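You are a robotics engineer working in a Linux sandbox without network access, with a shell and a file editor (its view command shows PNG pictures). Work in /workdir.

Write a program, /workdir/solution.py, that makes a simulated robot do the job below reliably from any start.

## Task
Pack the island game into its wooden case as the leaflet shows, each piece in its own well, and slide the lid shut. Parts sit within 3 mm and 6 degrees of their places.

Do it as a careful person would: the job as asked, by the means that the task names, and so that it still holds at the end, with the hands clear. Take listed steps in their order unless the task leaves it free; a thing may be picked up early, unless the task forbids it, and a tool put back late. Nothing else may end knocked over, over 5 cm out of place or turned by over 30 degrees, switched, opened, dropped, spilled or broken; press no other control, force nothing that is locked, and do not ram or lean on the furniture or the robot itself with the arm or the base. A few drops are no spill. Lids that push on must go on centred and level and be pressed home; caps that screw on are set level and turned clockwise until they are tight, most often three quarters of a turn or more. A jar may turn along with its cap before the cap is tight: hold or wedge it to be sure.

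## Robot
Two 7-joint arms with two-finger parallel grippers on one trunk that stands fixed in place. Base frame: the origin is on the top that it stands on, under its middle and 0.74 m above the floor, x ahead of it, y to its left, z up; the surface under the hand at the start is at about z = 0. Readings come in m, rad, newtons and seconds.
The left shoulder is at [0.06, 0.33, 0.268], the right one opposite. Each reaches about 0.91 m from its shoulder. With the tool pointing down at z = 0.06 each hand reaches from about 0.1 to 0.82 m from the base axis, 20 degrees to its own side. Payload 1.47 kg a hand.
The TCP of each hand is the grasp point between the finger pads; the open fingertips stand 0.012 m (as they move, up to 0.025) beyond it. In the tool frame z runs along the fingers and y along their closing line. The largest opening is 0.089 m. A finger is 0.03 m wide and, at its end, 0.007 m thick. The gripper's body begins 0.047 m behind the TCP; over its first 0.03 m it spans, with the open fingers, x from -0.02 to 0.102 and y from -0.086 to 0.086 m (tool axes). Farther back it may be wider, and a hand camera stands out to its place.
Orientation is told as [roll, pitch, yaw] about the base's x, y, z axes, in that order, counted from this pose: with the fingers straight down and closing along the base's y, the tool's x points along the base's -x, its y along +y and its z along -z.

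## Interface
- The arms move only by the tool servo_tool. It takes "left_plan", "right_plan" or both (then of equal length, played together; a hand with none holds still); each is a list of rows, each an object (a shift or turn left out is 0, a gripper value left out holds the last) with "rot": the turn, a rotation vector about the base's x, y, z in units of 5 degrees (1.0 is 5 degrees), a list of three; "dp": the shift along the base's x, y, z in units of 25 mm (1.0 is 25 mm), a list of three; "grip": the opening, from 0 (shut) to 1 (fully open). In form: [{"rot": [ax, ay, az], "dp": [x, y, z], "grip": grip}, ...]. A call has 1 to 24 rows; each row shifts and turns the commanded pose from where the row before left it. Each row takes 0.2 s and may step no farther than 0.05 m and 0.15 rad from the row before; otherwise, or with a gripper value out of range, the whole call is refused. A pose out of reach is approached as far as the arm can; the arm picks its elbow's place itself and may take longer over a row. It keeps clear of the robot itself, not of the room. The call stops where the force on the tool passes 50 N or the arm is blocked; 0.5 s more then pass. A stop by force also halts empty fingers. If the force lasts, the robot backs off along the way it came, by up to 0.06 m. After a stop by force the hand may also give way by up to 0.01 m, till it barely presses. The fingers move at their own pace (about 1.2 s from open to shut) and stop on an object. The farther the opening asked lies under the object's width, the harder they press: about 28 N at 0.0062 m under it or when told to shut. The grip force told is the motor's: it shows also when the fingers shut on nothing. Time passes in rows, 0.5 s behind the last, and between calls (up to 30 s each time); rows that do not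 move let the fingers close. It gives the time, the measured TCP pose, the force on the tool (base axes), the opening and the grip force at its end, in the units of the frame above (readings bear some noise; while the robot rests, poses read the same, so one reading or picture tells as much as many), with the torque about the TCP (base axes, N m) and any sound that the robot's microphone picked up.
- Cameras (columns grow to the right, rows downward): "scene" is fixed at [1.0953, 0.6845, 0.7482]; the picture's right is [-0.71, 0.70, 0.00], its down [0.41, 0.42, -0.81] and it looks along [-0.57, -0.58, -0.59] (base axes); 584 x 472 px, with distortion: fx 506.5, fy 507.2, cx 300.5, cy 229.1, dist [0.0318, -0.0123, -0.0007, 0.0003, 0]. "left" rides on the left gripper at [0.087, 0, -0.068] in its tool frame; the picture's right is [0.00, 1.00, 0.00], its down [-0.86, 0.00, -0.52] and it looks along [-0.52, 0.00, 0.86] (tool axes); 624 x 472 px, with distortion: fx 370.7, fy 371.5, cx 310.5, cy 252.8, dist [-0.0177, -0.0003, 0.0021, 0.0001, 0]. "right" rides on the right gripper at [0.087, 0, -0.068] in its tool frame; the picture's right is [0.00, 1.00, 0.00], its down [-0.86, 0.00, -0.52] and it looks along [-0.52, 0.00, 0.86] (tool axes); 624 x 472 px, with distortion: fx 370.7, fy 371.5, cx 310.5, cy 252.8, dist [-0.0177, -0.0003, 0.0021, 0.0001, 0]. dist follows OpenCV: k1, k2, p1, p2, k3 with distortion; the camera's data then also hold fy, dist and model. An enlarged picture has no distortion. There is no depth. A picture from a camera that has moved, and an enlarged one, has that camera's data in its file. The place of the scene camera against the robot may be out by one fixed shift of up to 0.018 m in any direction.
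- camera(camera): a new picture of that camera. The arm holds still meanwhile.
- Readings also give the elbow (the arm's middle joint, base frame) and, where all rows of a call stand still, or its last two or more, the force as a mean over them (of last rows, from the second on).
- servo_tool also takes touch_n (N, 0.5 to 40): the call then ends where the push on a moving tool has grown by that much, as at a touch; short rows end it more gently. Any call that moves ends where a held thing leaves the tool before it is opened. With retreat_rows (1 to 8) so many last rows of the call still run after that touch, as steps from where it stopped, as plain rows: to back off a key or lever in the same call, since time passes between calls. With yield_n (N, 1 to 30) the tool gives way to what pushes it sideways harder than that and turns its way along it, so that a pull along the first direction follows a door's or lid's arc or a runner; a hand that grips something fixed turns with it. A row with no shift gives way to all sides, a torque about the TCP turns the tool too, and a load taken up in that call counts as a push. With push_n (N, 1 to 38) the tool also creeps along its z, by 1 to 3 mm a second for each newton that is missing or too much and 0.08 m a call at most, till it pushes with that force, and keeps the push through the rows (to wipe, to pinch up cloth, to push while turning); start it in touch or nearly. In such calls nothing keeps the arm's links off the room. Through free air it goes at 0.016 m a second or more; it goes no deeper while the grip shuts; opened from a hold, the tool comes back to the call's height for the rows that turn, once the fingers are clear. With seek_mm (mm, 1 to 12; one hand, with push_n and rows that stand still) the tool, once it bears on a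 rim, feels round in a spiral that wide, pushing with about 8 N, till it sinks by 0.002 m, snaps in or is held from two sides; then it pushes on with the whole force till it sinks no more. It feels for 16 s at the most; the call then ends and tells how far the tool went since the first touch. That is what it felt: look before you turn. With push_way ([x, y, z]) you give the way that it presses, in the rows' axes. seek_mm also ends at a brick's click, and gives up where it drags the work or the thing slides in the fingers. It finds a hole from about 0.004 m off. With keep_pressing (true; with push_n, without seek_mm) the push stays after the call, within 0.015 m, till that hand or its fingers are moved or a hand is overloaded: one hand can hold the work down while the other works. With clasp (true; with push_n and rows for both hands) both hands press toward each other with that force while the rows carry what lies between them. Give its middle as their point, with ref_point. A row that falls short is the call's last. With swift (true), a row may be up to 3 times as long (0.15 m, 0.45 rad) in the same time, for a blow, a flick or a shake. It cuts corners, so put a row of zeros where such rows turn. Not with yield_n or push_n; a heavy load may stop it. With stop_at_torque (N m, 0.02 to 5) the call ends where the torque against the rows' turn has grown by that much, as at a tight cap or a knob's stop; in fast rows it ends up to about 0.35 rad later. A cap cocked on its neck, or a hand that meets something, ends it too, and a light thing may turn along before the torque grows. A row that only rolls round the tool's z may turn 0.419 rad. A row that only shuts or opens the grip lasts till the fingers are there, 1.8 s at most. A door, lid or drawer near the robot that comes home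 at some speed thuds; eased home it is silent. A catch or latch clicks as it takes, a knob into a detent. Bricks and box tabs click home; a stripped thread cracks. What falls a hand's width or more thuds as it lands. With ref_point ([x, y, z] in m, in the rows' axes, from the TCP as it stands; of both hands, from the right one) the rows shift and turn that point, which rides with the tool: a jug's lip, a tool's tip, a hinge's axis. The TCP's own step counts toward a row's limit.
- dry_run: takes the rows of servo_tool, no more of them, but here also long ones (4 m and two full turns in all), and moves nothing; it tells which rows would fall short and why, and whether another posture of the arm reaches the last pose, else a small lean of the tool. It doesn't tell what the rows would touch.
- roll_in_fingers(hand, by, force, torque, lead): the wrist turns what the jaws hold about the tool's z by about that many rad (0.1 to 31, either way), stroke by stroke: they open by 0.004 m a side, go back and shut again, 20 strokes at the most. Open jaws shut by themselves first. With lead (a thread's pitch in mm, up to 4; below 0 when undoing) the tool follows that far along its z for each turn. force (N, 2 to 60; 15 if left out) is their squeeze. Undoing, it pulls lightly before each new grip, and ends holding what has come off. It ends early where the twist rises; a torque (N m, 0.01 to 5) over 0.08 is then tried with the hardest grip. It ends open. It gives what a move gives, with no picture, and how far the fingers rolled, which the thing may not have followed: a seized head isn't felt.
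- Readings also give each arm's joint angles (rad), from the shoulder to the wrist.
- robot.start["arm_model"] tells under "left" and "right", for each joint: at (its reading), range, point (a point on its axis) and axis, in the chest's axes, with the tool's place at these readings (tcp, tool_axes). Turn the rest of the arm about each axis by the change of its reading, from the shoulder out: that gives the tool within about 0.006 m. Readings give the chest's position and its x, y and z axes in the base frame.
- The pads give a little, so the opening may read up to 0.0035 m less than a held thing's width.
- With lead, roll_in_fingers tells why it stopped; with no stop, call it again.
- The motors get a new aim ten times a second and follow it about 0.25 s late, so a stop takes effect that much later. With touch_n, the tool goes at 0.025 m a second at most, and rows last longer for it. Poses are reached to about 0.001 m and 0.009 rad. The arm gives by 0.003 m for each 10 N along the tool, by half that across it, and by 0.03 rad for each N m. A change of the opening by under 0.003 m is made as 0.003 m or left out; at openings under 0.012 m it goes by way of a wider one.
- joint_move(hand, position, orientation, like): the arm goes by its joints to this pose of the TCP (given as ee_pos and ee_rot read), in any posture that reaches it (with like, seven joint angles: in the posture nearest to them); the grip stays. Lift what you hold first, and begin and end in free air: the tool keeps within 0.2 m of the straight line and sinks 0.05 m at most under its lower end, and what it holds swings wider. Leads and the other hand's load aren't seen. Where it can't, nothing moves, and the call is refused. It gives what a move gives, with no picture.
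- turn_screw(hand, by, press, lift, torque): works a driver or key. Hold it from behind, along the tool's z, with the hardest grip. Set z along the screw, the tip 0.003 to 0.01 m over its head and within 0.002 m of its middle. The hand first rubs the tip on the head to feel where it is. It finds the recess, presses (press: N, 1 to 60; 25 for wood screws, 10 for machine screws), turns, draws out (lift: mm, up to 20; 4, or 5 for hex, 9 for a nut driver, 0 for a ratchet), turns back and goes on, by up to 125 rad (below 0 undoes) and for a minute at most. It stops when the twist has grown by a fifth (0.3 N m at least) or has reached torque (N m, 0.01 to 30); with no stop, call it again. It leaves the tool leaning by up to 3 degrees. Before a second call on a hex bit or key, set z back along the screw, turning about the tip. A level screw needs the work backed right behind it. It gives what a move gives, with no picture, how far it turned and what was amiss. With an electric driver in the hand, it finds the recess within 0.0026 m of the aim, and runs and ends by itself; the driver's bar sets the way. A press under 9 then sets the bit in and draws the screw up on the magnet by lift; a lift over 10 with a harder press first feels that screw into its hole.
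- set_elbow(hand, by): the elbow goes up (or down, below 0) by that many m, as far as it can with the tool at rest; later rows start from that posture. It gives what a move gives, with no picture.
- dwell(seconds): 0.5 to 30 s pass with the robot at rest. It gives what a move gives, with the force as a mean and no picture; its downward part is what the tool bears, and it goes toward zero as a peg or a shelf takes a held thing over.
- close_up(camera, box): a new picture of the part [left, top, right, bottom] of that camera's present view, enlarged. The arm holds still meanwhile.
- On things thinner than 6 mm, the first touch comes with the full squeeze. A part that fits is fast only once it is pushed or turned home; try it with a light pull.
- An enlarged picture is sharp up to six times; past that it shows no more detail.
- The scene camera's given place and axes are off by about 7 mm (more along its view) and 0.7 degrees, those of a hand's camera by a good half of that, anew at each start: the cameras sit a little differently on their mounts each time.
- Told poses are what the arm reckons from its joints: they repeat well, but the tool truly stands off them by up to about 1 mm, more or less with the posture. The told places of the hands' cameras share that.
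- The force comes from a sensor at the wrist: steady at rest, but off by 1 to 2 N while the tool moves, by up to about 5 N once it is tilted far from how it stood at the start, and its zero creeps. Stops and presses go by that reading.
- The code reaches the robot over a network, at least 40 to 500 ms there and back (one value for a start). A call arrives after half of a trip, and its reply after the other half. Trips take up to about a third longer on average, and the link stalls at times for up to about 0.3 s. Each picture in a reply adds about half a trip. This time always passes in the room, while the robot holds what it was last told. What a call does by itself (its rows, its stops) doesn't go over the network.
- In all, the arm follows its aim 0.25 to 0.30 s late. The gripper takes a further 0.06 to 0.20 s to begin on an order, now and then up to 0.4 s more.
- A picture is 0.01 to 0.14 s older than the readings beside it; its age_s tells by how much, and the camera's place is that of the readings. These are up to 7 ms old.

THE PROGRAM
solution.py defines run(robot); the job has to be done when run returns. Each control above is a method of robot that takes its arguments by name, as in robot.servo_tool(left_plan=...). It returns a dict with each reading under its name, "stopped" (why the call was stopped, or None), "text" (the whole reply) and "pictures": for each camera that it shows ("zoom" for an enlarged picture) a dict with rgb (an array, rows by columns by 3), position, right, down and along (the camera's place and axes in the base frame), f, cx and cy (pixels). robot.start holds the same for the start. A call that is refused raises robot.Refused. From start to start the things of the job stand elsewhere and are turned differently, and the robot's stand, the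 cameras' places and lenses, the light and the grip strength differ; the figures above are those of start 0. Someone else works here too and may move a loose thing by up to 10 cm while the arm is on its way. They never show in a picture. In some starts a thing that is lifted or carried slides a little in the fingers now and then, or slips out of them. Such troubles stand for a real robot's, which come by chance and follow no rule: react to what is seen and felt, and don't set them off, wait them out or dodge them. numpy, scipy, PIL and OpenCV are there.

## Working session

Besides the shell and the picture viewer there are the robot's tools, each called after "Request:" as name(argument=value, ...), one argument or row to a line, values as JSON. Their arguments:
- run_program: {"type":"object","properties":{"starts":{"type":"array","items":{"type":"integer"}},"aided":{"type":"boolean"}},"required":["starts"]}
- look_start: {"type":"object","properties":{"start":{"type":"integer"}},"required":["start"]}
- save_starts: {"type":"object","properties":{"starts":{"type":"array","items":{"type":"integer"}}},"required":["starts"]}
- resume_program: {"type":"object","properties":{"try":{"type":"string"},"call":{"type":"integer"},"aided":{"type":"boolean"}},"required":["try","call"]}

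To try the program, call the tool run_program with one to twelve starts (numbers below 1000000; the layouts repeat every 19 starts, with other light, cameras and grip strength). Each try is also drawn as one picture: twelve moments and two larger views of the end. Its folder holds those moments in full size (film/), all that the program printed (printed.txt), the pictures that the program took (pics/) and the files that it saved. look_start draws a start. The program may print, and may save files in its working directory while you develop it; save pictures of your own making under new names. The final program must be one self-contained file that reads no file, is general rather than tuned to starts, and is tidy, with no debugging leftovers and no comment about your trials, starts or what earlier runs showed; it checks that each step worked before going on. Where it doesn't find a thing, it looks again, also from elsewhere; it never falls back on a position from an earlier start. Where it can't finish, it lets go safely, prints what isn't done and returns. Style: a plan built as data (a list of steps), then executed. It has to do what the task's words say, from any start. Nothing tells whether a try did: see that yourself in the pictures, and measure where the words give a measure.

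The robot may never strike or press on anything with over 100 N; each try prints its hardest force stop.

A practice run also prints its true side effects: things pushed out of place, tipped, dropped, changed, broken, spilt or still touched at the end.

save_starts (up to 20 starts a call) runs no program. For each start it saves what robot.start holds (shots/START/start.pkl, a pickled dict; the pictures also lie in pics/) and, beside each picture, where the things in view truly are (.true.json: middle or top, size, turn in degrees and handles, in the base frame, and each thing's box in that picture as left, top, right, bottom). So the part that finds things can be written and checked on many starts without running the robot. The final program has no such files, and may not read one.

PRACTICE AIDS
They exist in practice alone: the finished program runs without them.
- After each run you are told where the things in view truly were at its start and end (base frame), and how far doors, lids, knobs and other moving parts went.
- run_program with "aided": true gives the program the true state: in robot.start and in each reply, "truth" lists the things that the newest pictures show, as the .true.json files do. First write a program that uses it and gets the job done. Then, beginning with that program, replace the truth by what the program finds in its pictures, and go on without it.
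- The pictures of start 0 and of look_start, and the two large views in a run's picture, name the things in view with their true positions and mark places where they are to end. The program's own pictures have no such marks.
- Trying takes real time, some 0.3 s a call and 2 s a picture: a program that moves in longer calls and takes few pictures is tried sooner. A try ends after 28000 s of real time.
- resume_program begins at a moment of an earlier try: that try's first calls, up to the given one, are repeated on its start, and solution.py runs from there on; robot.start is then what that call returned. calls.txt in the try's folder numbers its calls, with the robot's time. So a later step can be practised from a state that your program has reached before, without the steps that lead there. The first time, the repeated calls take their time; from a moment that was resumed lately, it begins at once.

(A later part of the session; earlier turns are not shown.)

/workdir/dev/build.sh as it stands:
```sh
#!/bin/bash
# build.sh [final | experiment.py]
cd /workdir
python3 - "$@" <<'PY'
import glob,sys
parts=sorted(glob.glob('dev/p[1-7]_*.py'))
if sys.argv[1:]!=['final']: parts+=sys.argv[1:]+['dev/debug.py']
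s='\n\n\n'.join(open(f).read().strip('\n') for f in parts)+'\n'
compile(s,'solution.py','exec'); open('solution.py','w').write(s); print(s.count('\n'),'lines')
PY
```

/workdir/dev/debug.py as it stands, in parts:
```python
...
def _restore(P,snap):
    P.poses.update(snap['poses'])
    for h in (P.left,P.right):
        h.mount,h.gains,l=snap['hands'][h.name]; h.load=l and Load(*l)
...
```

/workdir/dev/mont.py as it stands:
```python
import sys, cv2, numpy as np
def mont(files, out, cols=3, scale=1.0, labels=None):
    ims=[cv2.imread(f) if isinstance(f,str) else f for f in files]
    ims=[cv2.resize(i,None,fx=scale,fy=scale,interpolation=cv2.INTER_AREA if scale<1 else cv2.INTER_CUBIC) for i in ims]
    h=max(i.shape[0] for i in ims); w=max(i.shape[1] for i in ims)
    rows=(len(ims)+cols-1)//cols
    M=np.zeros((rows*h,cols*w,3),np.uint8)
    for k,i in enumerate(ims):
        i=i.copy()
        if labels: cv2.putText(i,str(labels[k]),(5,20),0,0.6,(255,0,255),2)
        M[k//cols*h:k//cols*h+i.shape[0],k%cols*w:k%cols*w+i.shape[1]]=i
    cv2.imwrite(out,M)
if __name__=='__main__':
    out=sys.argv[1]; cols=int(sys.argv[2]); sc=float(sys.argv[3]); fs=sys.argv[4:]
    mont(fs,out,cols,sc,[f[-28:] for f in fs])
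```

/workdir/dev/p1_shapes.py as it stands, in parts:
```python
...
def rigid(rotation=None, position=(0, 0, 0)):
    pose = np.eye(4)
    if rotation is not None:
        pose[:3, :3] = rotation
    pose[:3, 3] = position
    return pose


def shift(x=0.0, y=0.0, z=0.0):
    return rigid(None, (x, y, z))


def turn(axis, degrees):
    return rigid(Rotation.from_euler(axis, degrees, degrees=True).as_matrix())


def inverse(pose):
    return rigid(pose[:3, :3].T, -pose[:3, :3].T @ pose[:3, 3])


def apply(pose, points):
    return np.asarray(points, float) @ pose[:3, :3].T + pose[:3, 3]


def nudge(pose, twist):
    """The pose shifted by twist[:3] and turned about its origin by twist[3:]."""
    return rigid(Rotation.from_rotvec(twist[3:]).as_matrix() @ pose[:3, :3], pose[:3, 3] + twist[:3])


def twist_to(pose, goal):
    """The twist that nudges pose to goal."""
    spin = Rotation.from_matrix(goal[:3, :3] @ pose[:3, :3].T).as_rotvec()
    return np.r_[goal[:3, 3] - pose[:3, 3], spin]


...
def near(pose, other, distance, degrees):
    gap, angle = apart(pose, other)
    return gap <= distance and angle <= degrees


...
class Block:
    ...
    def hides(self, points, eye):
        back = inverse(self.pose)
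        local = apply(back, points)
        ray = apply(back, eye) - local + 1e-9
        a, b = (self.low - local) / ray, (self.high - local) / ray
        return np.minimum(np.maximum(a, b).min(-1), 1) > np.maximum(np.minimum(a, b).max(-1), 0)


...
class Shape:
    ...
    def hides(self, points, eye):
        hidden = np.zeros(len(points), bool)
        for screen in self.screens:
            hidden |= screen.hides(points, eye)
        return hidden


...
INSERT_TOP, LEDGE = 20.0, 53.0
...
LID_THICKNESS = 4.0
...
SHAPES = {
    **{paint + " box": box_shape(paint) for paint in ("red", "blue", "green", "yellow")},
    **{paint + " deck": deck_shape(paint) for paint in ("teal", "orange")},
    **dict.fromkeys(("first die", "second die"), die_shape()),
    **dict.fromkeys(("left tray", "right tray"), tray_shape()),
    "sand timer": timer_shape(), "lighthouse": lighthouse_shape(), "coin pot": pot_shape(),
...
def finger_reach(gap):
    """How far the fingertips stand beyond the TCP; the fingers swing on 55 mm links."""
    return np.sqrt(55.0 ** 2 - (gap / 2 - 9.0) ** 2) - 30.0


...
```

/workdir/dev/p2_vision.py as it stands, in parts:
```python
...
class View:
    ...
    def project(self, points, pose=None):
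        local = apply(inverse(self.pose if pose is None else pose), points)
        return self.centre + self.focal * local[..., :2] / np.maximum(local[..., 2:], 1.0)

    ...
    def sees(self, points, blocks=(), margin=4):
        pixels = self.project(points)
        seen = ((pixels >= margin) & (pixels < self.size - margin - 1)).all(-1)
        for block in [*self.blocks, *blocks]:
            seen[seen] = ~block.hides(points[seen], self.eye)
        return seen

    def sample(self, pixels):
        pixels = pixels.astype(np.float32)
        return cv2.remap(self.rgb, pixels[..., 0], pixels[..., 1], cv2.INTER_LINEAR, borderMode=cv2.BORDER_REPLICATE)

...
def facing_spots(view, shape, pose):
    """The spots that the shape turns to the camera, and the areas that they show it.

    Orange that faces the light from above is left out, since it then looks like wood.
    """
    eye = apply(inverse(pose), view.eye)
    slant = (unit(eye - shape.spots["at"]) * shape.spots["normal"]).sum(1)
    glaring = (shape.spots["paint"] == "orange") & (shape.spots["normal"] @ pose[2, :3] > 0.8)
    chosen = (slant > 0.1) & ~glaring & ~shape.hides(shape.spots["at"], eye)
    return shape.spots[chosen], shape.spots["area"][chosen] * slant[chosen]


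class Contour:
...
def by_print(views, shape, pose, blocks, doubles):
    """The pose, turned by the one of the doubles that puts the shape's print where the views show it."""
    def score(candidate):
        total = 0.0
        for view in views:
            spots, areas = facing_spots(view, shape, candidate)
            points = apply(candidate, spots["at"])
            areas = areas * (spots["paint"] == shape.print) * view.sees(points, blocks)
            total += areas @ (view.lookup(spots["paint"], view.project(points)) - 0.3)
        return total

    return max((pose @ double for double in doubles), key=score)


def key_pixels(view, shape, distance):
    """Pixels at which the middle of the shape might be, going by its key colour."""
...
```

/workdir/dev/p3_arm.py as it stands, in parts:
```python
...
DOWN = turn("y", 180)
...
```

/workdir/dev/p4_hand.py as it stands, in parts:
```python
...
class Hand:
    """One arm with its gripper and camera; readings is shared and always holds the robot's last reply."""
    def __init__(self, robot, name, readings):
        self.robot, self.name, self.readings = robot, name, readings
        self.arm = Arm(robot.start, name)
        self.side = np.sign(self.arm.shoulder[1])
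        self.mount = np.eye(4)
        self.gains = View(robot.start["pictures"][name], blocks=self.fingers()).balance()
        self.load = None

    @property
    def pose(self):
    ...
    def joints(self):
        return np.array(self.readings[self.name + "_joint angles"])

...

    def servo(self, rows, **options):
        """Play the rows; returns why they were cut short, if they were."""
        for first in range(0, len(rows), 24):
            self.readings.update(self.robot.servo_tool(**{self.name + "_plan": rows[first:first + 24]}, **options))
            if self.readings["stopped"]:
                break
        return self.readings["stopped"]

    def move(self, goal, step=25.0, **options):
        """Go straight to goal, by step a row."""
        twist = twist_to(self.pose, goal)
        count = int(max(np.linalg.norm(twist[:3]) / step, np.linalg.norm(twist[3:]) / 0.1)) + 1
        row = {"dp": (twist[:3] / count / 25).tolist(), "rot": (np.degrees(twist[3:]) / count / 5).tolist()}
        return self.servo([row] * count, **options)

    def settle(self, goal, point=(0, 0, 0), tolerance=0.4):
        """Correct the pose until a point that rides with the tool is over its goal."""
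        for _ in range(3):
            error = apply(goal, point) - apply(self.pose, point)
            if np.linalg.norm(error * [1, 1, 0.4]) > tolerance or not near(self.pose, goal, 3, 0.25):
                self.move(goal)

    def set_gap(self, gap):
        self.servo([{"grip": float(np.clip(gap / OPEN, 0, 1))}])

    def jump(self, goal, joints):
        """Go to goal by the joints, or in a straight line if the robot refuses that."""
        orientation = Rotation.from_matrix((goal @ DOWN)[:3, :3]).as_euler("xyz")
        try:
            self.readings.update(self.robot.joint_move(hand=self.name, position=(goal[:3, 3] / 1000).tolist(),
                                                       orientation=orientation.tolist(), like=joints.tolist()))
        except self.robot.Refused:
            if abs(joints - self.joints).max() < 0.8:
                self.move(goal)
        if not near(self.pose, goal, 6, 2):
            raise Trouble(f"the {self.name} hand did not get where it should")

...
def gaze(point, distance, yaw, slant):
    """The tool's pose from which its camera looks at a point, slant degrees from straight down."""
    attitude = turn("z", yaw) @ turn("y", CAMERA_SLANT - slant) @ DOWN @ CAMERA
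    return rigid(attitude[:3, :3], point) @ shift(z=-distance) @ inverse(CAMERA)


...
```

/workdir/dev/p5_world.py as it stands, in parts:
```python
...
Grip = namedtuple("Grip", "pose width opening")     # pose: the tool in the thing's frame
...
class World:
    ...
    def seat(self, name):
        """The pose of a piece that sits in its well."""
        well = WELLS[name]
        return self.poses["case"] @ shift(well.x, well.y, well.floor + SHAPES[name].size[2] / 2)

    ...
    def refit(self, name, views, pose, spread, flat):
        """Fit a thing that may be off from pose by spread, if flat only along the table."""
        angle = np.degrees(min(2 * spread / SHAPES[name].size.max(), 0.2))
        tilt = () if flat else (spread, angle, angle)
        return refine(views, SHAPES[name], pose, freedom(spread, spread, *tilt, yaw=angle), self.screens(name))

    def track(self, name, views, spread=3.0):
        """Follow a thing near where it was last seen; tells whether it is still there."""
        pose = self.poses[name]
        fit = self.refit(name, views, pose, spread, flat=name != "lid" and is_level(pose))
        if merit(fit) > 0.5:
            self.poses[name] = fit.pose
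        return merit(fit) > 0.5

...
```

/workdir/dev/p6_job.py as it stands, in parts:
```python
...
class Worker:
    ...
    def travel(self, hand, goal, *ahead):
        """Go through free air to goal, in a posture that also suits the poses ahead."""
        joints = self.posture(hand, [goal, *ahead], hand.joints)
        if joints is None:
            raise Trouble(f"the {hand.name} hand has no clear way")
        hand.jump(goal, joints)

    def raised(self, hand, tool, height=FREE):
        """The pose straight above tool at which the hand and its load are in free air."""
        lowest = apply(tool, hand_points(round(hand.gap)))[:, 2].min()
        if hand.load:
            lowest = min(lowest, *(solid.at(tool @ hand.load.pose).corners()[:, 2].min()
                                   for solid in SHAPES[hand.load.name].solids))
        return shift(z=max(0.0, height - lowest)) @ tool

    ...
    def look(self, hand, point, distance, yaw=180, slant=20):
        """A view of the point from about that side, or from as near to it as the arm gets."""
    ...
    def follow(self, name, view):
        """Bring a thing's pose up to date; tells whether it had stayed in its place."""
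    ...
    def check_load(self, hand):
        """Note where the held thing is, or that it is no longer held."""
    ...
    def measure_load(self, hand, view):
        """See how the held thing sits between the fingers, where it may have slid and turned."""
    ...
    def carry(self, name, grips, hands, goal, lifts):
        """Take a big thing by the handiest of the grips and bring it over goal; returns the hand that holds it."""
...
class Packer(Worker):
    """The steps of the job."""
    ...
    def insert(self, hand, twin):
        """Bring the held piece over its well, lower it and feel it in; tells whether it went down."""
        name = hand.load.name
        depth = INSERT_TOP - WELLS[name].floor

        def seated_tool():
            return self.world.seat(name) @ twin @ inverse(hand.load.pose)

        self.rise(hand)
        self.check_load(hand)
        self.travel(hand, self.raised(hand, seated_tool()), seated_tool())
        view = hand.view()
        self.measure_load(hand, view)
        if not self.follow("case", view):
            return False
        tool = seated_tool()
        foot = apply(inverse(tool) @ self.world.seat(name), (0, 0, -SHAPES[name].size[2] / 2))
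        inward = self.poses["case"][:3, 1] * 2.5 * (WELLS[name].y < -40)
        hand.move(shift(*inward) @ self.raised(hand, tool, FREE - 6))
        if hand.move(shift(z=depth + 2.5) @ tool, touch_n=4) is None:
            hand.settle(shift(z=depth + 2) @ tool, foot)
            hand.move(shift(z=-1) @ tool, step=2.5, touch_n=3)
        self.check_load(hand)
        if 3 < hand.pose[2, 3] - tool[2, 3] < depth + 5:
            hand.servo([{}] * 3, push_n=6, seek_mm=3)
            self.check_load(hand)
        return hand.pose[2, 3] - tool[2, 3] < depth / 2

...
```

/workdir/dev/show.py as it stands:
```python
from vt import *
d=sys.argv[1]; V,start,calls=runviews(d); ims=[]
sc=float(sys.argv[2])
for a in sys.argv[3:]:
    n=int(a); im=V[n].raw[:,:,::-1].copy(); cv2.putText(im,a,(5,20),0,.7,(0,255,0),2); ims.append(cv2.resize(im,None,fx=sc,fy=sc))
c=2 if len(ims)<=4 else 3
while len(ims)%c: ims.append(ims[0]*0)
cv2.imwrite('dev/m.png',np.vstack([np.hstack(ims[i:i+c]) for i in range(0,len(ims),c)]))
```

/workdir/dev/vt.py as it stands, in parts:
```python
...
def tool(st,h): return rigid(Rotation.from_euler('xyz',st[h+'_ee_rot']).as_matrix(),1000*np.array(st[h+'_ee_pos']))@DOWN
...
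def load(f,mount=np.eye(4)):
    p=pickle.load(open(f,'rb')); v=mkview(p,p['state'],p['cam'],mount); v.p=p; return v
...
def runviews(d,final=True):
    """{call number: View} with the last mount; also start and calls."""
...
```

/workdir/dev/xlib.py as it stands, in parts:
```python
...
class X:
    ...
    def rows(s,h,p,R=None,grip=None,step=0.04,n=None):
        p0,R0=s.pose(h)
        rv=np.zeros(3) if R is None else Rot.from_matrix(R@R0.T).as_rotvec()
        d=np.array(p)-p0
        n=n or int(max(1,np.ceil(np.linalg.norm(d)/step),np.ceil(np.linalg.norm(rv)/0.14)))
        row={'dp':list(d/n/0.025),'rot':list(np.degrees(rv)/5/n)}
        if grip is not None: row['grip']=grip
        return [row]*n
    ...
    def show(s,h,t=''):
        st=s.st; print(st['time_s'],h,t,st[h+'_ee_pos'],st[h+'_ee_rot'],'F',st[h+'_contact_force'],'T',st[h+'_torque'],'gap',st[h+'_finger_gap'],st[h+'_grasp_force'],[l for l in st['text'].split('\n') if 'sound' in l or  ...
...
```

```bash
cd /workdir && awk '/choose_grip/{n++} n>=5&&n<=9' runs/008_start1/log.txt | grep -v "follow\|measure_load\|^> release\|^> insert\|^< insert" | sed 's/q3 [-0-9.]*//; s/(right hand): the force on the tool changed by as much as was asked/TOUCH/; s/(left hand): the force on the tool changed by as much as was asked/TOUCH/' | cut -c1-150
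```

```text
choose_grip => [[(-0.0 0.0 21.0 y-0.0 l0.0) 18 34] (535.2 -68.7 27.0 y-92.4 l0.0)]
> take right teal deck [(-0.0 0.0 21.0 y-0.0 l0.0) 18 34]
 #102 t180 r j (508.7 -257.0 101.1 y-89.5 l0.2) F -0.2 -0.2 0.0 T 0.01 -0.03 0.0 g88.4/0   
 #103 t182 r s (509.1 -256.6 100.5 y-89.5 l0.3) F 0.0 -0.1 -0.1 T 0.01 0.0 -0.01 g33.7/0   
  refit teal deck [V104] (508.9 -256.2 27.0 y-89.6 l0.0) 3.00 => (509.1 -257.4 27.0 y-89.9 l0.0) e1.00 p0.96 s1.00 m0.99
 #105 t183 r s (508.9 -257.5 92.3 y-90.0 l0.2) F -0.2 -0.1 -0.1 T 0.01 -0.03 0.0 g33.7/0   
 #106 t186 r s (509.3 -257.0 48.0 y-90.0 l0.2) F -0.3 -0.4 -0.1 T 0.05 -0.02 0.0 g33.7/0  {'touch_n': 5} 
 refit teal deck [V107] (509.1 -257.4 27.0 y-89.9 l0.0) 1.50 => (508.8 -257.4 27.0 y-90.1 l0.0) e0.94 p0.99 s0.92 m0.96
 #108 t188 r s (509.5 -256.8 48.4 y-90.0 l0.4) F -0.1 0.0 0.6 T 0.08 -0.01 0.0 g18.0/16   
 #109 t189 r s (508.8 -256.6 119.5 y-90.0 l0.3) F 0.1 -0.4 -0.4 T 0.05 0.01 -0.01 g18.0/17   
 #110 t191 r j (534.9 -67.2 119.5 y-92.6 l0.2) F 0.1 -0.4 -0.5 T 0.06 0.01 0.0 g18.0/16   
  refine [V111] (534.9 -67.8 98.1 y-92.6 l0.2) => (535.1 -68.3 98.1 y-92.6 l0.2) e0.79 p0.97 s0.94 m0.85
  refine [V111] (534.9 -67.8 98.1 y-92.6 l0.2) => (535.1 -68.5 97.8 y-92.6 l0.4) e0.85 p0.97 s0.94 m0.89
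  refit case [V111] (532.0 -2.5 0.0 y87.6 l0.0) 3.00 => (532.7 -2.5 0.0 y87.6 l0.0) e0.85 p0.91 s0.39 m0.86
 #112 t192 r s (535.9 -68.9 112.9 y-92.2 l0.2) F -0.2 -0.2 -0.6 T 0.03 -0.02 0.0 g18.0/17   
 #113 t194 r s (535.7 -67.7 66.1 y-92.7 l0.4) F -0.2 -0.3 -0.8 T 0.03 -0.02 0.0 g18.0/16  {'touch_n': 4} 
 #114 t195 r s (535.6 -67.4 66.3 y-92.1 l0.1) F -0.2 -0.2 -0.8 T 0.02 -0.02 0.0 g18.0/17   
 #115 t196 r s (535.9 -67.5 65.1 y-92.2 l0.2) F -0.3 0.1 -0.6 T -0.03 -0.03 0.0 g18.0/17   
 #116 t197 r s (535.9 -67.5 64.9 y-92.7 l0.2) F 0.0 -0.2 -0.5 T 0.03 0.01 0.0 g18.0/17   
 #117 t199 r s (536.1 -67.4 49.1 y-92.7 l0.6) F -0.3 -0.5 0.0 T 0.05 -0.05 0.01 g18.0/16  {'touch_n': 3} 7 TOUCH
 #118 t200 r s (536.0 -67.4 49.1 y-92.7 l0.6) F -0.3 -0.2 -0.3 T 0.03 -0.04 0.0 g21.1/0   
#119 t202 r s (535.8 -68.0 101.6 y-92.6 l0.6) F -0.3 -0.3 -0.4 T 0.04 -0.04 0.0 g21.1/0   
#120 t204 r s (535.8 -67.9 101.7 y-92.6 l0.7) F -0.4 -0.3 -0.5 T 0.04 -0.04 -0.01 g88.9/0   
refit case [V121] (532.7 -2.5 0.0 y87.6 l0.0) 1.00 => (532.6 -2.6 0.0 y87.6 l0.0) e0.72 p0.90 s0.35 m0.74
refit teal deck [V121] (535.9 -68.7 27.0 y87.6 l0.0) 1.00 => (535.9 -68.6 27.0 y87.3 l0.0) e0.99 p1.00 s0.83 m0.99
choose_grip => [[(-0.0 0.0 21.0 y-180.0 l0.0) 18 34] (575.8 -70.5 27.0 y87.6 l0.0)]
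> take right orange deck [(-0.0 0.0 21.0 y-180.0 l0.0) 18 34]
 #122 t207 r j (510.3 -370.9 100.1 y-91.0 l0.2) F -0.4 0.0 -0.3 T -0.01 -0.05 -0.01 g88.9/0   
 #123 t209 r s (509.8 -372.1 99.9 y-91.0 l0.2) F -0.3 -0.1 -0.2 T 0.01 -0.04 0.0 g34.1/0   
  refit orange deck [V124] (509.6 -372.3 27.0 y88.8 l0.0) 3.00 => (509.1 -372.5 27.0 y90.1 l0.0) e0.99 p1.00 s1.00 m0.99
 #125 t210 r s (508.9 -372.7 92.0 y-89.9 l0.4) F -0.3 0.0 -0.2 T -0.02 -0.04 0.0 g34.1/0   
 #126 t213 r s (508.8 -372.9 47.7 y-90.0 l0.2) F -0.5 -0.4 -0.3 T 0.05 -0.06 0.01 g34.1/0  {'touch_n': 5} 
 refit orange deck [V127] (509.1 -372.5 27.0 y90.1 l0.0) 1.50 => (509.0 -372.4 27.0 y89.9 l0.0) e0.95 p1.00 s0.94 m0.97
 #128 t215 r s (509.5 -372.7 47.9 y-90.0 l0.3) F -0.5 -0.1 -0.4 T 0.0 -0.09 0.0 g18.0/16   
 #129 t216 r s (508.8 -372.7 119.3 y-90.0 l0.3) F -0.3 -0.1 -1.2 T 0.02 -0.04 0.01 g18.0/17   
 #130 t218 r j (575.2 -68.2 118.3 y-92.1 l0.3) F -0.3 0.3 -0.9 T -0.03 -0.03 0.0 g18.0/16   
  refine [V131] (575.2 -68.0 97.4 y87.9 l0.3) => (576.0 -67.8 97.4 y87.9 l0.3) e0.47 p0.94 s0.79 m0.63
  refine [V131] (575.2 -68.0 97.4 y87.9 l0.3) => (576.1 -69.8 98.1 y87.9 l0.5) e0.78 p1.00 s0.78 m0.85
  refit case [V131] (532.6 -2.6 0.0 y87.6 l0.0) 3.00 => (532.9 -2.7 0.0 y87.6 l0.0) e0.78 p0.94 s0.32 m0.76
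 #132 t220 r s (573.3 -71.8 113.4 y-92.8 l0.3) F -0.3 -0.2 -0.9 T 0.02 -0.03 0.0 g18.0/17   
 #133 t222 r s (574.6 -68.9 64.5 y-92.3 l0.3) F 0.1 0.0 -0.9 T 0.0 0.01 0.0 g18.0/17  {'touch_n': 4} 
 #134 t223 r s (575.5 -69.2 64.2 y-92.3 l0.3) F -0.2 -0.1 -0.8 T 0.01 -0.03 0.0 g18.0/16   
 #135 t224 r s (575.4 -69.1 64.3 y-92.3 l0.3) F -0.3 -0.2 -0.6 T 0.03 -0.03 0.0 g18.0/16   
 #136 t225 r s (575.2 -69.4 64.1 y-92.8 l0.6) F -0.1 -0.1 -0.9 T 0.01 0.01 0.0 g18.0/16   
 #137 t227 r s (575.0 -69.5 48.9 y-92.3 l0.3) F 0.2 -0.4 0.0 T 0.04 -0.03 0.0 g18.0/16  {'touch_n': 3} 8 TOUCH
 #138 t228 r s (574.9 -69.4 48.8 y-92.3 l0.3) F -0.1 -0.1 -0.4 T 0.03 -0.01 0.01 g21.1/0   
#139 t229 r s (574.6 -69.7 101.7 y-92.3 l0.4) F 0.0 0.0 -0.4 T -0.01 -0.01 0.0 g21.1/0   
#140 t231 r s (574.6 -69.7 101.4 y-92.3 l0.3) F -0.1 0.0 -0.4 T 0.0 0.0 0.0 g88.4/0   
refit case [V141] (532.9 -2.7 0.0 y87.6 l0.0) 1.00 => (532.5 -2.4 0.0 y87.6 l0.0) e0.80 p0.95 s0.32 m0.78
refit orange deck [V141] (576.1 -70.6 27.0 y87.6 l0.0) 1.00 => (575.3 -69.8 27.0 y87.7 l0.0) e0.99 p0.97 s0.83 m0.99
choose_grip => [[(0.0 15.2 -8.8 y90.0 l60.0) 75 89.00] (538.5 21.4 22.0 y-92.4 l60.0)]
> take right sand timer [(0.0 15.2 -8.8 y90.0 l60.0) 75 89.00]
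 #142 t235 r j (595.0 -380.9 100.5 y-179.9 l0.1) F -0.2 -0.4 -0.2 T 0.06 -0.02 -0.01 g88.4/0   
 #143 t236 r s (595.5 -380.4 100.3 y-179.9 l0.1) F -0.1 -0.5 -0.5 T 0.06 -0.02 0.0 g88.4/0   
  refit sand timer [V144] (595.2 -380.5 17.0 y-90.0 l60.0) 3.00 => (593.9 -380.0 15.6 y90.0 l120.5) e0.74 p0.93 s1.00 m0.81
 #145 t237 r s (593.7 -379.8 92.3 y-179.9 l0.7) F 0.1 -0.2 -0.3 T 0.03 0.01 0.01 g88.4/0   
 #146 t240 r s (593.6 -380.7 33.4 y-179.9 l0.5) F -0.3 -0.3 -0.7 T 0.05 -0.05 0.01 g88.4/0  {'touch_n': 5} 
 refit sand timer [V147] (593.9 -380.0 15.6 y-90.0 l59.5) 1.50 => (593.7 -380.2 16.1 y90.1 l120.0) e0.59 p0.80 s1.00 m0.66
 #148 t242 r s (593.9 -380.9 33.6 y180.0 l0.5) F 0.1 -0.2 -0.4 T 0.02 0.01 0.0 g74.8/17   
 #149 t244 r s (594.0 -381.1 111.2 y180.0 l0.5) F -0.3 -0.1 -0.6 T 0.02 -0.04 -0.01 g74.8/17   
 #150 t246 r j (537.9 21.7 111.0 y177.7 l0.1) F -0.3 -0.6 -0.5 T 0.11 -0.05 -0.01 g74.8/16   
  refine [V151] (537.6 21.7 93.5 y-92.3 l59.9) => (537.8 21.7 93.5 y87.7 l120.1) e0.55 p0.89 s1.00 m0.66
  refine [V151] (537.6 21.7 93.5 y-92.3 l59.9) => (537.7 21.7 93.4 y87.7 l118.8) e0.56 p0.89 s1.00 m0.67
  refit case [V151] (532.5 -2.4 0.0 y87.6 l0.0) 3.00 => (532.5 -2.2 0.0 y87.6 l0.0) e0.74 p0.92 s0.52 m0.80
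 #152 t247 r s (539.1 21.5 105.7 y177.7 l0.0) F -0.1 -0.3 -0.6 T 0.04 -0.02 0.0 g74.8/16   
 #153 t250 r s (539.1 21.0 52.2 y177.7 l0.0) F 0.0 -0.4 -0.5 T 0.05 0.0 -0.01 g74.8/17  {'touch_n': 4} 
 #154 t250 r s (538.1 21.5 51.3 y177.2 l0.0) F -0.2 -0.2 -0.5 T 0.03 -0.03 0.0 g74.8/16   
 #155 t251 r s (538.5 22.1 51.8 y177.7 l0.0) F -0.2 -0.4 -0.6 T 0.07 -0.03 -0.01 g74.8/17   
 #156 t252 r s (538.7 21.1 51.5 y177.7 l0.0) F -0.2 -0.3 -0.6 T 0.04 -0.03 -0.01 g74.8/17   
 #157 t254 r s (538.8 22.1 39.9 y177.7 l0.0) F -0.2 -0.4 0.2 T 0.07 -0.03 -0.01 g74.8/16  {'touch_n': 3} 6 TOUCH
 #158 t256 r s (538.8 22.1 39.9 y177.7 l0.0) F -0.3 -0.2 -0.3 T 0.04 -0.05 -0.01 g78.1/0   
#159 t257 r s (539.0 22.2 91.9 y177.7 l0.1) F -0.5 -0.3 -0.6 T 0.04 -0.08 -0.01 g78.1/0   
#160 t258 r s (539.2 22.3 92.0 y177.7 l0.1) F -0.3 -0.4 -0.3 T 0.05 -0.05 -0.01 g88.9/0   
refit case [V161] (532.5 -2.2 0.0 y87.6 l0.0) 1.00 => (532.2 -2.3 0.0 y87.6 l0.0) e0.91 p0.84 s0.41 m0.89
refit sand timer [V161] (538.5 21.5 22.0 y87.6 l0.0) 1.00 => (538.6 22.0 22.0 y87.6 l0.0) e0.73 p0.94 s0.86 m0.80
choose_grip => [[(-0.0 0.0 19.5 y-0.0 l0.0) 20 36] (539.0 86.5 28.5 y-92.4 l0.0)]
> take right lighthouse [(-0.0 0.0 19.5 y-0.0 l0.0) 20 36]
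 #162 t265 r j (595.7 -216.5 99.6 y-90.2 l0.2) F -0.4 0.1 -0.5 T -0.02 -0.06 0.01 g88.9/0   
 #163 t267 r s (595.6 -216.1 99.5 y-90.2 l0.2) F -0.2 -0.2 -0.5 T 0.03 -0.03 0.0 g36.1/0   
  refit lighthouse [V164] (595.0 -215.9 25.5 y-90.2 l0.0) 3.00 => (593.8 -217.2 25.5 y-88.6 l0.0) e0.77 p0.75 s1.00 m0.76
 #165 t268 r s (593.2 -216.5 91.7 y-88.6 l0.1) F -0.3 -0.1 -0.1 T 0.02 -0.04 0.0 g36.1/0   
 #166 t270 r s (593.4 -217.7 45.1 y-88.7 l0.0) F -0.1 -0.2 -0.1 T 0.03 -0.01 0.0 g36.1/0  {'touch_n': 5} 
 refit lighthouse [V167] (593.8 -217.2 25.5 y-88.6 l0.0) 1.50 => (594.0 -217.1 25.5 y-88.5 l0.0) e0.60 p0.81 s1.00 m0.67
 #168 t272 r s (593.5 -217.7 45.3 y-88.7 l0.5) F -0.2 -0.3 -0.2 T 0.04 -0.01 0.0 g18.7/19   
 #169 t274 r s (593.3 -217.9 116.6 y-88.7 l0.4) F -0.2 -0.2 -0.5 T 0.03 -0.04 0.0 g18.7/19   
 #170 t275 r j (538.5 86.6 116.3 y-92.3 l0.1) F -0.5 -0.2 -0.8 T 0.04 -0.08 -0.01 g18.7/19   
  refine [V171] (538.6 87.2 96.5 y-92.3 l0.1) => (538.5 87.2 96.5 y-92.3 l0.1) e0.65 p0.82 s0.98 m0.71
  refine [V171] (538.6 87.2 96.5 y-92.3 l0.1) => (538.5 87.7 97.1 y-92.3 l1.8) e0.72 p0.83 s0.98 m0.76
  refit case [V171] (532.2 -2.3 0.0 y87.6 l0.0) 3.00 => (532.4 -2.7 0.0 y87.5 l0.0) e0.89 p0.83 s0.34 m0.82
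 #172 t276 r s (539.9 84.5 110.4 y-92.3 l0.1) F -0.2 -0.2 -0.6 T 0.03 -0.03 0.0 g18.7/18   
 #173 t279 r s (539.2 85.1 62.5 y-92.8 l0.1) F -0.3 0.0 -0.4 T 0.01 -0.04 0.0 g18.7/18  {'touch_n': 4} 
 #174 t280 r s (540.3 86.1 62.5 y-92.5 l0.4) F 0.5 -0.3 -0.3 T 0.03 0.04 0.0 g18.7/18   
 #175 t281 r s (538.1 85.5 62.3 y-92.5 l0.3) F -0.2 -0.2 -0.6 T 0.03 -0.03 -0.01 g18.7/18   
 #176 t282 r s (539.0 85.0 62.3 y-92.5 l0.2) F -0.3 -0.2 -0.3 T 0.02 -0.05 0.0 g18.7/18   
 #177 t284 r s (539.3 86.2 49.3 y-92.5 l0.2) F -0.1 -0.2 0.2 T 0.01 0.0 0.0 g18.7/18  {'touch_n': 3} 7 TOUCH
 #178 t286 r s (539.3 86.1 49.3 y-92.5 l0.2) F -0.2 0.0 -0.2 T -0.01 -0.03 0.0 g21.6/0   
#179 t287 r s (539.8 85.9 101.6 y-92.5 l0.1) F -0.3 -0.1 -0.1 T 0.0 -0.05 0.0 g21.6/0   
#180 t288 r s (539.4 86.2 101.0 y-92.5 l0.1) F -0.1 -0.2 -0.3 T 0.02 -0.02 -0.01 g88.9/0   
refit case [V181] (532.4 -2.7 0.0 y87.5 l0.0) 1.00 => (532.4 -2.7 0.0 y87.5 l0.0) e0.87 p0.80 s0.32 m0.78
refit lighthouse [V181] (539.2 86.0 28.5 y87.5 l0.0) 1.00 => (539.5 86.2 28.5 y87.5 l0.0) e0.73 p0.87 s0.69 m0.78
#182 t292 r j (480.8 -449.7 259.9 y-179.9 l0.2) F 0.0 0.0 -0.4 T -0.01 -0.01 0.0 g88.9/0   
choose_grip => [[(-0.0 0.0 22.2 y-0.0 l0.0) 30 46] (583.1 81.1 24.5 y-92.5 l0.0)]
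> take left coin pot [(-0.0 0.0 22.2 y-0.0 l0.0) 30 46]
 #183 t298 l j (616.3 212.6 100.2 y-99.8 l0.2) F -0.3 0.0 -0.1 T 0.01 -0.04 -0.01 g88.9/0   
 #184 t300 l s (616.2 212.7 100.1 y-99.8 l0.2) F 0.0 -0.3 0.2 T 0.06 0.0 -0.02 g46.0/0   
  refit coin pot [V185] (616.1 212.3 21.5 y-99.6 l0.0) 3.00 => (615.1 213.2 21.5 y-96.3 l0.0) e0.90 p0.79 s1.00 m0.86
 #186 t301 l s (614.4 212.9 91.3 y-96.0 l0.0) F -0.2 0.1 -0.1 T 0.0 -0.02 -0.01 g46.0/0   
 #187 t303 l s (615.3 212.9 44.0 y-96.1 l0.0) F -0.2 -0.2 0.1 T 0.04 -0.03 0.0 g46.0/0  {'touch_n': 5} 
 refit coin pot [V188] (615.1 213.2 21.5 y-96.3 l0.0) 1.50 => (615.4 213.7 21.5 y-96.9 l0.0) e0.77 p0.78 s1.00 m0.78
 #189 t306 l s (615.3 212.9 44.3 y-96.6 l0.0) F 0.0 -0.3 0.1 T 0.08 0.0 -0.01 g29.7/17   
 #190 t307 l s (615.5 212.9 115.8 y-96.6 l0.0) F 0.0 0.0 -0.4 T 0.02 -0.01 -0.01 g29.7/16   
 #191 t308 l j (583.3 80.7 115.4 y-92.6 l0.1) F -0.5 -0.2 -0.5 T 0.05 -0.09 0.0 g29.7/16   
  refine [V192] (583.3 81.5 92.6 y-92.6 l0.1) => (583.1 81.1 92.6 y-92.6 l0.1) e0.65 p0.62 s1.00 m0.64
  refine [V192] (583.3 81.5 92.6 y-92.6 l0.1) => (582.8 79.4 91.6 y-92.6 l1.4) e0.93 p0.68 s1.00 m0.85
  refit case [V192] (532.4 -2.7 0.0 y87.5 l0.0) 3.00 => (531.8 -2.3 0.0 y87.7 l0.0) e0.74 p0.82 s0.19 m0.61
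 #193 t310 l s (580.4 82.1 110.4 y-92.1 l1.5) F -0.1 -0.1 -0.4 T 0.03 -0.01 0.0 g29.7/17   
 #194 t312 l s (581.9 82.5 62.5 y-92.6 l1.5) F 0.2 -0.1 -0.3 T 0.04 0.03 0.0 g29.7/16  {'touch_n': 4} 
 #195 t313 l s (583.9 81.8 62.3 y-92.1 l1.4) F 0.0 0.2 -0.4 T -0.02 0.0 0.0 g29.7/16   
 #196 t314 l s (581.8 82.8 61.8 y-92.6 l1.5) F 0.1 0.0 -0.4 T 0.01 0.0 0.01 g29.7/16   
 #197 t315 l s (582.9 82.3 62.9 y-92.1 l1.5) F 0.0 -0.1 -0.6 T 0.02 0.0 0.0 g29.7/17   
 #198 t316 l s (583.2 81.7 58.9 y-92.1 l1.5) F -0.3 -0.6 0.3 T 0.04 -0.01 0.0 g29.7/16  {'touch_n': 3} 4 TOUCH
 #199 t335 l s (583.7 83.5 47.1 y-93.8 l1.3) F -0.5 -2.9 5.6 T 0.0 0.1 -0.02 g29.7/16  {'push_n': 6, 'seek_mm': 3} 
 #200 t336 l s (583.4 83.4 47.7 y-93.6 l1.2) F -2.2 -0.2 2.0 T 0.02 -0.12 -0.01 g33.2/0   
#201 t338 l s (582.7 86.3 95.5 y-92.6 l1.3) F -0.1 -0.2 -0.4 T 0.05 -0.02 0.0 g33.7/0   
#202 t339 l s (583.2 86.0 96.0 y-92.6 l1.3) F 0.0 -0.2 -0.1 T 0.04 0.0 -0.01 g88.9/0   
refit case [V203] (531.8 -2.3 0.0 y87.7 l0.0) 1.00 => (531.9 0.7 0.0 y86.3 l0.0) e0.83 p0.72 s0.26 m0.68
refit coin pot [V203] (582.3 81.7 24.5 y87.7 l0.0) 1.00 => (584.4 83.8 24.5 y87.4 l0.0) e0.77 p0.35 s0.78 m0.63
#204 t343 l j (479.3 449.8 260.3 y179.9 l0.2) F 0.2 -0.1 0.1 T 0.03 0.03 0.0 g88.9/0   
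```

```bash
cd /workdir && cat > dev/t18.py <<'E'
from vt import *
import collections
R=collections.defaultdict(list)
for d in ('runs/008_start1','runs/008_start2'):
    start,calls=pickle.load(open(d+'/calls.pkl','rb')); st=dict(start)
    aim={h:tool(st,h) for h in('left','right')}; last={h:'start' for h in aim}
    for n,k,r,s in calls:
        if r is None or n=='camera': continue
        h=k.get('hand') or ('left' if 'left_plan' in k else 'right')
        before=tool(st,h); st.update(r); now=tool(st,h)
        if n=='joint_move':
            aim[h]=rigid(Rotation.from_euler('xyz',k['orientation']).as_matrix(),1000*np.array(k['position']))@DOWN; last[h]='joint'
            R['joint itself'].append(np.r_[twist_to(aim[h],now),np.zeros(6)]); continue
        tw=sum(np.r_[np.array(x.get('dp',[0,0,0]))*25,np.radians(np.array(x.get('rot',[0,0,0]))*5)] for x in k[h+'_plan'])
        if r['stopped'] or 'push_n' in k: aim[h]=now; last[h]='stop'; continue
        a=nudge(aim[h],tw); b=nudge(before,tw)
        R[last[h]+('-move' if abs(tw).max()>0 else '-still')+('T' if 'touch_n' in k else '')].append(np.r_[twist_to(a,now),twist_to(b,now)])
        aim[h]=b if (last[h]=='joint' and len(sys.argv)>1) else a; last[h]='servo'
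for k,v in R.items():
    v=np.array(v)*([1,1,1,57.3,57.3,57.3]*2); print('%-14s'%k,len(v),'accum rms',np.sqrt((v[:,:6]**2).mean(0)).round(2),'mean',v[:,:3].mean(0).round(2),'reset rms',np.sqrt((v[:,6:]**2).mean(0)).round(2))
E
python3 dev/t18.py; echo; python3 dev/t18.py x
```

```text
joint itself   95 accum rms [0.46 0.65 0.43 0.15 0.14 0.16] mean [0.04 0.02 0.03] reset rms [0. 0. 0. 0. 0. 0.]
joint-still    24 accum rms [0.29 0.29 0.4  0.13 0.12 0.11] mean [0.1  0.06 0.13] reset rms [0.34 0.53 0.43 0.08 0.05 0.07]
servo-move     123 accum rms [0.44 0.51 0.75 0.14 0.15 0.21] mean [-0.08 -0.02  0.05] reset rms [0.45 0.55 0.74 0.15 0.16 0.22]
servo-moveT    46 accum rms [0.34 0.33 0.4  0.14 0.16 0.17] mean [-0.11 -0.11 -0.02] reset rms [0.37 0.41 0.45 0.17 0.15 0.17]
servo-still    46 accum rms [0.44 0.67 0.91 0.12 0.11 0.29] mean [-0.07 -0.07 -0.06] reset rms [0.27 0.19 0.46 0.14 0.13 0.14]
joint-move     22 accum rms [0.22 0.39 0.39 0.16 0.15 0.18] mean [-0.06 -0.04  0.12] reset rms [0.6  1.   0.53 0.18 0.2  0.24]
stop-still     22 accum rms [0.4  0.31 0.54 0.04 0.04 0.05] mean [-0.07 -0.1  -0.17] reset rms [0.4  0.31 0.54 0.04 0.04 0.05]
joint-moveT    1 accum rms [0.2  0.52 0.   0.12 0.05 0.08] mean [-0.2   0.52  0.  ] reset rms [0.5  0.41 0.3  0.4  0.23 0.58]

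joint itself   95 accum rms [0.46 0.65 0.43 0.15 0.14 0.16] mean [0.04 0.02 0.03] reset rms [0. 0. 0. 0. 0. 0.]
joint-still    24 accum rms [0.29 0.29 0.4  0.13 0.12 0.11] mean [0.1  0.06 0.13] reset rms [0.34 0.53 0.43 0.08 0.05 0.07]
servo-move     123 accum rms [0.66 0.9  0.86 0.18 0.17 0.25] mean [-0.18  0.04 -0.01] reset rms [0.45 0.55 0.74 0.15 0.16 0.22]
servo-moveT    46 accum rms [0.58 0.85 0.54 0.19 0.2  0.2 ] mean [-0.24  0.   -0.08] reset rms [0.37 0.41 0.45 0.17 0.15 0.17]
servo-still    46 accum rms [0.51 0.82 0.97 0.15 0.13 0.3 ] mean [-0.15 -0.04 -0.1 ] reset rms [0.27 0.19 0.46 0.14 0.13 0.14]
joint-move     22 accum rms [0.22 0.39 0.39 0.16 0.15 0.18] mean [-0.06 -0.04  0.12] reset rms [0.6  1.   0.53 0.18 0.2  0.24]
stop-still     22 accum rms [0.4  0.31 0.54 0.04 0.04 0.05] mean [-0.07 -0.1  -0.17] reset rms [0.4  0.31 0.54 0.04 0.04 0.05]
joint-moveT    1 accum rms [0.2  0.52 0.   0.12 0.05 0.08] mean [-0.2   0.52  0.  ] reset rms [0.5  0.41 0.3  0.4  0.23 0.58]
```

```bash
cd /workdir && sed -i "s/last\[h\]='servo'/last[h]='after' if last[h] in('stop','after') else 'servo'/; s/('-move' if abs(tw).max()>0 else '-still')/('-move' if abs(tw).max()>3 else '-small' if abs(tw).max()>0 else '-still')/" dev/t18.py && python3 dev/t18.py
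```

```text
joint itself   95 accum rms [0.46 0.65 0.43 0.15 0.14 0.16] mean [0.04 0.02 0.03] reset rms [0. 0. 0. 0. 0. 0.]
joint-still    24 accum rms [0.29 0.29 0.4  0.13 0.12 0.11] mean [0.1  0.06 0.13] reset rms [0.34 0.53 0.43 0.08 0.05 0.07]
servo-move     47 accum rms [0.35 0.36 0.37 0.13 0.14 0.14] mean [-0.09 -0.04  0.17] reset rms [0.41 0.38 0.45 0.13 0.13 0.13]
servo-moveT    46 accum rms [0.34 0.33 0.4  0.14 0.16 0.17] mean [-0.11 -0.11 -0.02] reset rms [0.37 0.41 0.45 0.17 0.15 0.17]
servo-still    25 accum rms [0.31 0.33 0.36 0.15 0.12 0.14] mean [-0.04 -0.09  0.18] reset rms [0.25 0.18 0.51 0.18 0.17 0.18]
joint-move     22 accum rms [0.22 0.39 0.39 0.16 0.15 0.18] mean [-0.06 -0.04  0.12] reset rms [0.6  1.   0.53 0.18 0.2  0.24]
stop-still     22 accum rms [0.4  0.31 0.54 0.04 0.04 0.05] mean [-0.07 -0.1  -0.17] reset rms [0.4  0.31 0.54 0.04 0.04 0.05]
after-move     22 accum rms [0.57 0.99 1.53 0.07 0.13 0.38] mean [-0.25 -0.12 -0.4 ] reset rms [0.52 0.93 1.49 0.07 0.12 0.38]
after-still    21 accum rms [0.56 0.92 1.29 0.07 0.11 0.4 ] mean [-0.1  -0.06 -0.33] reset rms [0.29 0.21 0.4  0.06 0.04 0.07]
servo-small    54 accum rms [0.44 0.29 0.48 0.17 0.15 0.17] mean [-0.    0.03  0.13] reset rms [0.45 0.46 0.42 0.19 0.19 0.2 ]
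joint-moveT    1 accum rms [0.2  0.52 0.   0.12 0.05 0.08] mean [-0.2   0.52  0.  ] reset rms [0.5  0.41 0.3  0.4  0.23 0.58]
```

```bash
cd /workdir
python3 - <<'E'
f='dev/p4_hand.py'; s=open(f).read()
s=s.replace("""        self.load = None

""","""        self.aim = self.pose
        self.load = None

""",1)
a=s.index("    def servo("); b=s.index("    def set_gap(")
s=s[:a]+'''    def servo(self, rows, **options):
        """Play the rows; returns why they were cut short, if they were."""
        for first in range(0, len(rows), 24):
            self.readings.update(self.robot.servo_tool(**{self.name + "_plan": rows[first:first + 24]}, **options))
            if self.readings["stopped"]:
                break
        if self.readings["stopped"] or "push_n" in options or not near(self.pose, self.aim, 2, 1):
            self.aim = self.pose
        return self.readings["stopped"]

    def move(self, goal, step=25.0, **options):
        """Go straight to goal, by step a row."""
        twist, self.aim = twist_to(self.aim, goal), goal
        count = int(max(np.linalg.norm(twist[:3]) / step, np.linalg.norm(twist[3:]) / 0.1)) + 1
        row = {"dp": (twist[:3] / count / 25).tolist(), "rot": (np.degrees(twist[3:]) / count / 5).tolist()}
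        return self.servo([row] * count, **options)

'''+s[b:]
s=s.replace("""like=joints.tolist()))
        except""","""like=joints.tolist()))
            self.aim = goal if near(self.pose, goal, 3, 1) else self.pose
        except""")
open(f,'w').write(s)

f='dev/p2_vision.py'; s=open(f).read()
s=s.replace("""    chosen = (slant > 0.1) & ~glaring & ~shape.hides(shape.spots["at"], eye)
    return shape.spots[chosen], shape.spots["area"][chosen] * slant[chosen]""","""    chosen = (slant > 0.1) & ~shape.hides(shape.spots["at"], eye)
    return shape.spots[chosen], (shape.spots["area"] * slant * ~glaring)[chosen]""").replace("from above is left out, since","from above does not count, since")
a=s.index("    def score(candidate):"); b=s.index("    return max((pose @ double")
s=s[:a]+'''    def score(candidate):
        total = 0.0
        for view in views:
            spots, areas = facing_spots(view, shape, candidate)
            points = apply(candidate, spots["at"])
            pale = np.log(view.sample(view.project(points)[None])[0].min(-1).clip(0) + 6)
            seen, printed = view.sees(points, blocks), spots["paint"] == shape.print
            ground = (spots["normal"] @ spots["normal"].T > 0.95) & seen & ~printed
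            contrast = (pale - ground @ pale / ground.sum(1).clip(1)) * (-2 if shape.print == "dark" else 2)
            total += (areas * (seen & printed & ground.any(1))) @ (contrast.clip(0, 1) - 0.3)
        return total

'''+s[b:]
open(f,'w').write(s)
f='dev/p6_job.py'; s=open(f).read()
s=s.replace("""            hand.settle(shift(z=depth + 2) @ tool, foot)
""","").replace("""        foot = apply(inverse(tool) @ self.world.seat(name), (0, 0, -SHAPES[name].size[2] / 2))
""","")
open(f,'w').write(s)
E
cat > dev/e6.py <<'E'
def experiment(robot):
    st,calls=_pk.load(open('/workdir/runs/008_start1/calls.pkl','rb'))
    now=dict(robot.start); robot.start={**st,**{k:v for k,v in now.items() if k!='pictures'}}
    P=Packer(robot); _restore(P,calls[-1][3]); _PK[0]=P
    L,R=P.left,P.right
    P.follow('case',P.look(L,apply(P.poses['case'],(0,0,30)),250))
    case=P.poses['case']
    # mouth pictures
    for yaw,sl,y in ((270,60,78),(270,60,-78),(225,55,78),(270,30,0)):
        P.look(L,apply(case,(112,y,55)),150 if y else 200,yaw,sl)
    vs=[P.look(L,P.poses['lid'][:3,3],270,yaw,30) for yaw in (90,270,180)]
    for v in vs: P.world.refit('lid',[v],P.poses['lid'],3.0,False)
    P.world.track('lid',vs)
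    grips=[Grip(shift(109.5,0,LID_THICKNESS+2+finger_reach(12))@turn('z',90)@DOWN,12,34)]
    goal=case@shift(120+115.5+14,0,LEDGE+3)
    hand=P.carry('lid',grips,[L],goal,(72,110,150))
    P.measure_load(L,L.view())
    L.move(goal@inverse(L.load.pose),touch_n=4)
    P.check_load(L)
    v=L.view(); P.world.refit('lid',[v],P.poses['lid'],2.0,False)
    for d,yaw,sl in ((330,90,45),(380,120,50),(300,90,35)):
        try: P.travel(R,P.raised(R,gaze(apply(case,(110,0,50)),d,yaw,sl),90))
        except Trouble as e: print('Trying',e); continue
        v=R.view(); P.world.refit('lid',[v],P.poses['lid'],2.0,False); P.world.refit('case',[v],case,2.0,False)
E
dev/build.sh dev/e6.py; tail -2 runs/008_start1/calls.txt | cut -c1-200
```

```text
1630 lines
245 402.0 s servo_tool
246 402.1 s camera
```

Request:
resume_program(
  try="008_start1",
  call=246,
  aided=true,
)

```text
start 1: the program ran to its end; ended at 450 s after 36 calls; force stops 0; side effects: game lid is still touched; picture: runs/009_start1/film.png
truly, at the start (base frame, m): game case middle [0.532, -0.003, 0.032], turned 88.0 degrees; player box middle [0.424, -0.283, 0.023], turned 90.0 degrees; player box middle [0.424, -0.413, 0.023], turned 90.0 degrees; player box middle [0.424, -0.218, 0.023], turned 90.0 degrees; player box middle [0.424, -0.348, 0.023], turned 90.0 degrees; card deck middle [0.509, -0.258, 0.027], turned 90.0 degrees; card deck middle [0.509, -0.373, 0.027], turned 90.0 degrees; sand timer middle [0.594, -0.38, 0.017], turned -180.0 degrees; game die middle [0.594, -0.282, 0.015], turned 90.0 degrees; game die middle [0.617, 0.293, 0.015], turned 89.0 degrees; coin pot middle [0.615, 0.213, 0.022], turned 89.0 degrees; lighthouse pawn middle [0.594, -0.217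, 0.026], turned 90.0 degrees; sliding lid middle [0.475, 0.296, 0.028], turned 89.0 degrees; island game tray middle [0.517, 0.295, 0.009], turned 89.0 degrees; island game leaflet middle [0.202, -0.069, 0.133], turned 90.0 degrees; island game tray middle [0.509, -0.313, 0.008], turned 90.0 degrees
truly, at the end (base frame, m): game case middle [0.532, 0.001, 0.032], turned 86.0 degrees; player box middle [0.48, -0.074, 0.025], turned 86.0 degrees; player box middle [0.485, -0.021, 0.025], turned 86.0 degrees; player box middle [0.488, 0.03, 0.025], turned 86.0 degrees; player box middle [0.491, 0.082, 0.025], turned 86.0 degrees; card deck middle [0.533, -0.065, 0.028], turned 85.0 degrees; card deck middle [0.572, -0.068, 0.028], turned 86.0 degrees; sand timer middle [0.539, 0.025, 0.023], turned 176.0 degrees; game die middle [0.581, -0.003, 0.023], turned 85.0 degrees; game die middle [0.584, 0.038, 0.023], turned 176.0 degrees; coin pot middle [0.585, 0.084, 0.026], turned 96.0 degrees; lighthouse pawn middle [0.542, 0.09, 0.03], turned 84.0 degrees; sliding lid middle [0.55, 0.249, 0.067], turned 86.0 degrees; island game tray middle [0.517, 0.295, 0.009], turned 89.0 degrees; island game leaflet middle [0.202, -0.069, 0.133], turned 90.0 degrees; island game tray middle [0.509, -0.313, 0.008], turned 90.0 degrees
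 cpu 5
```

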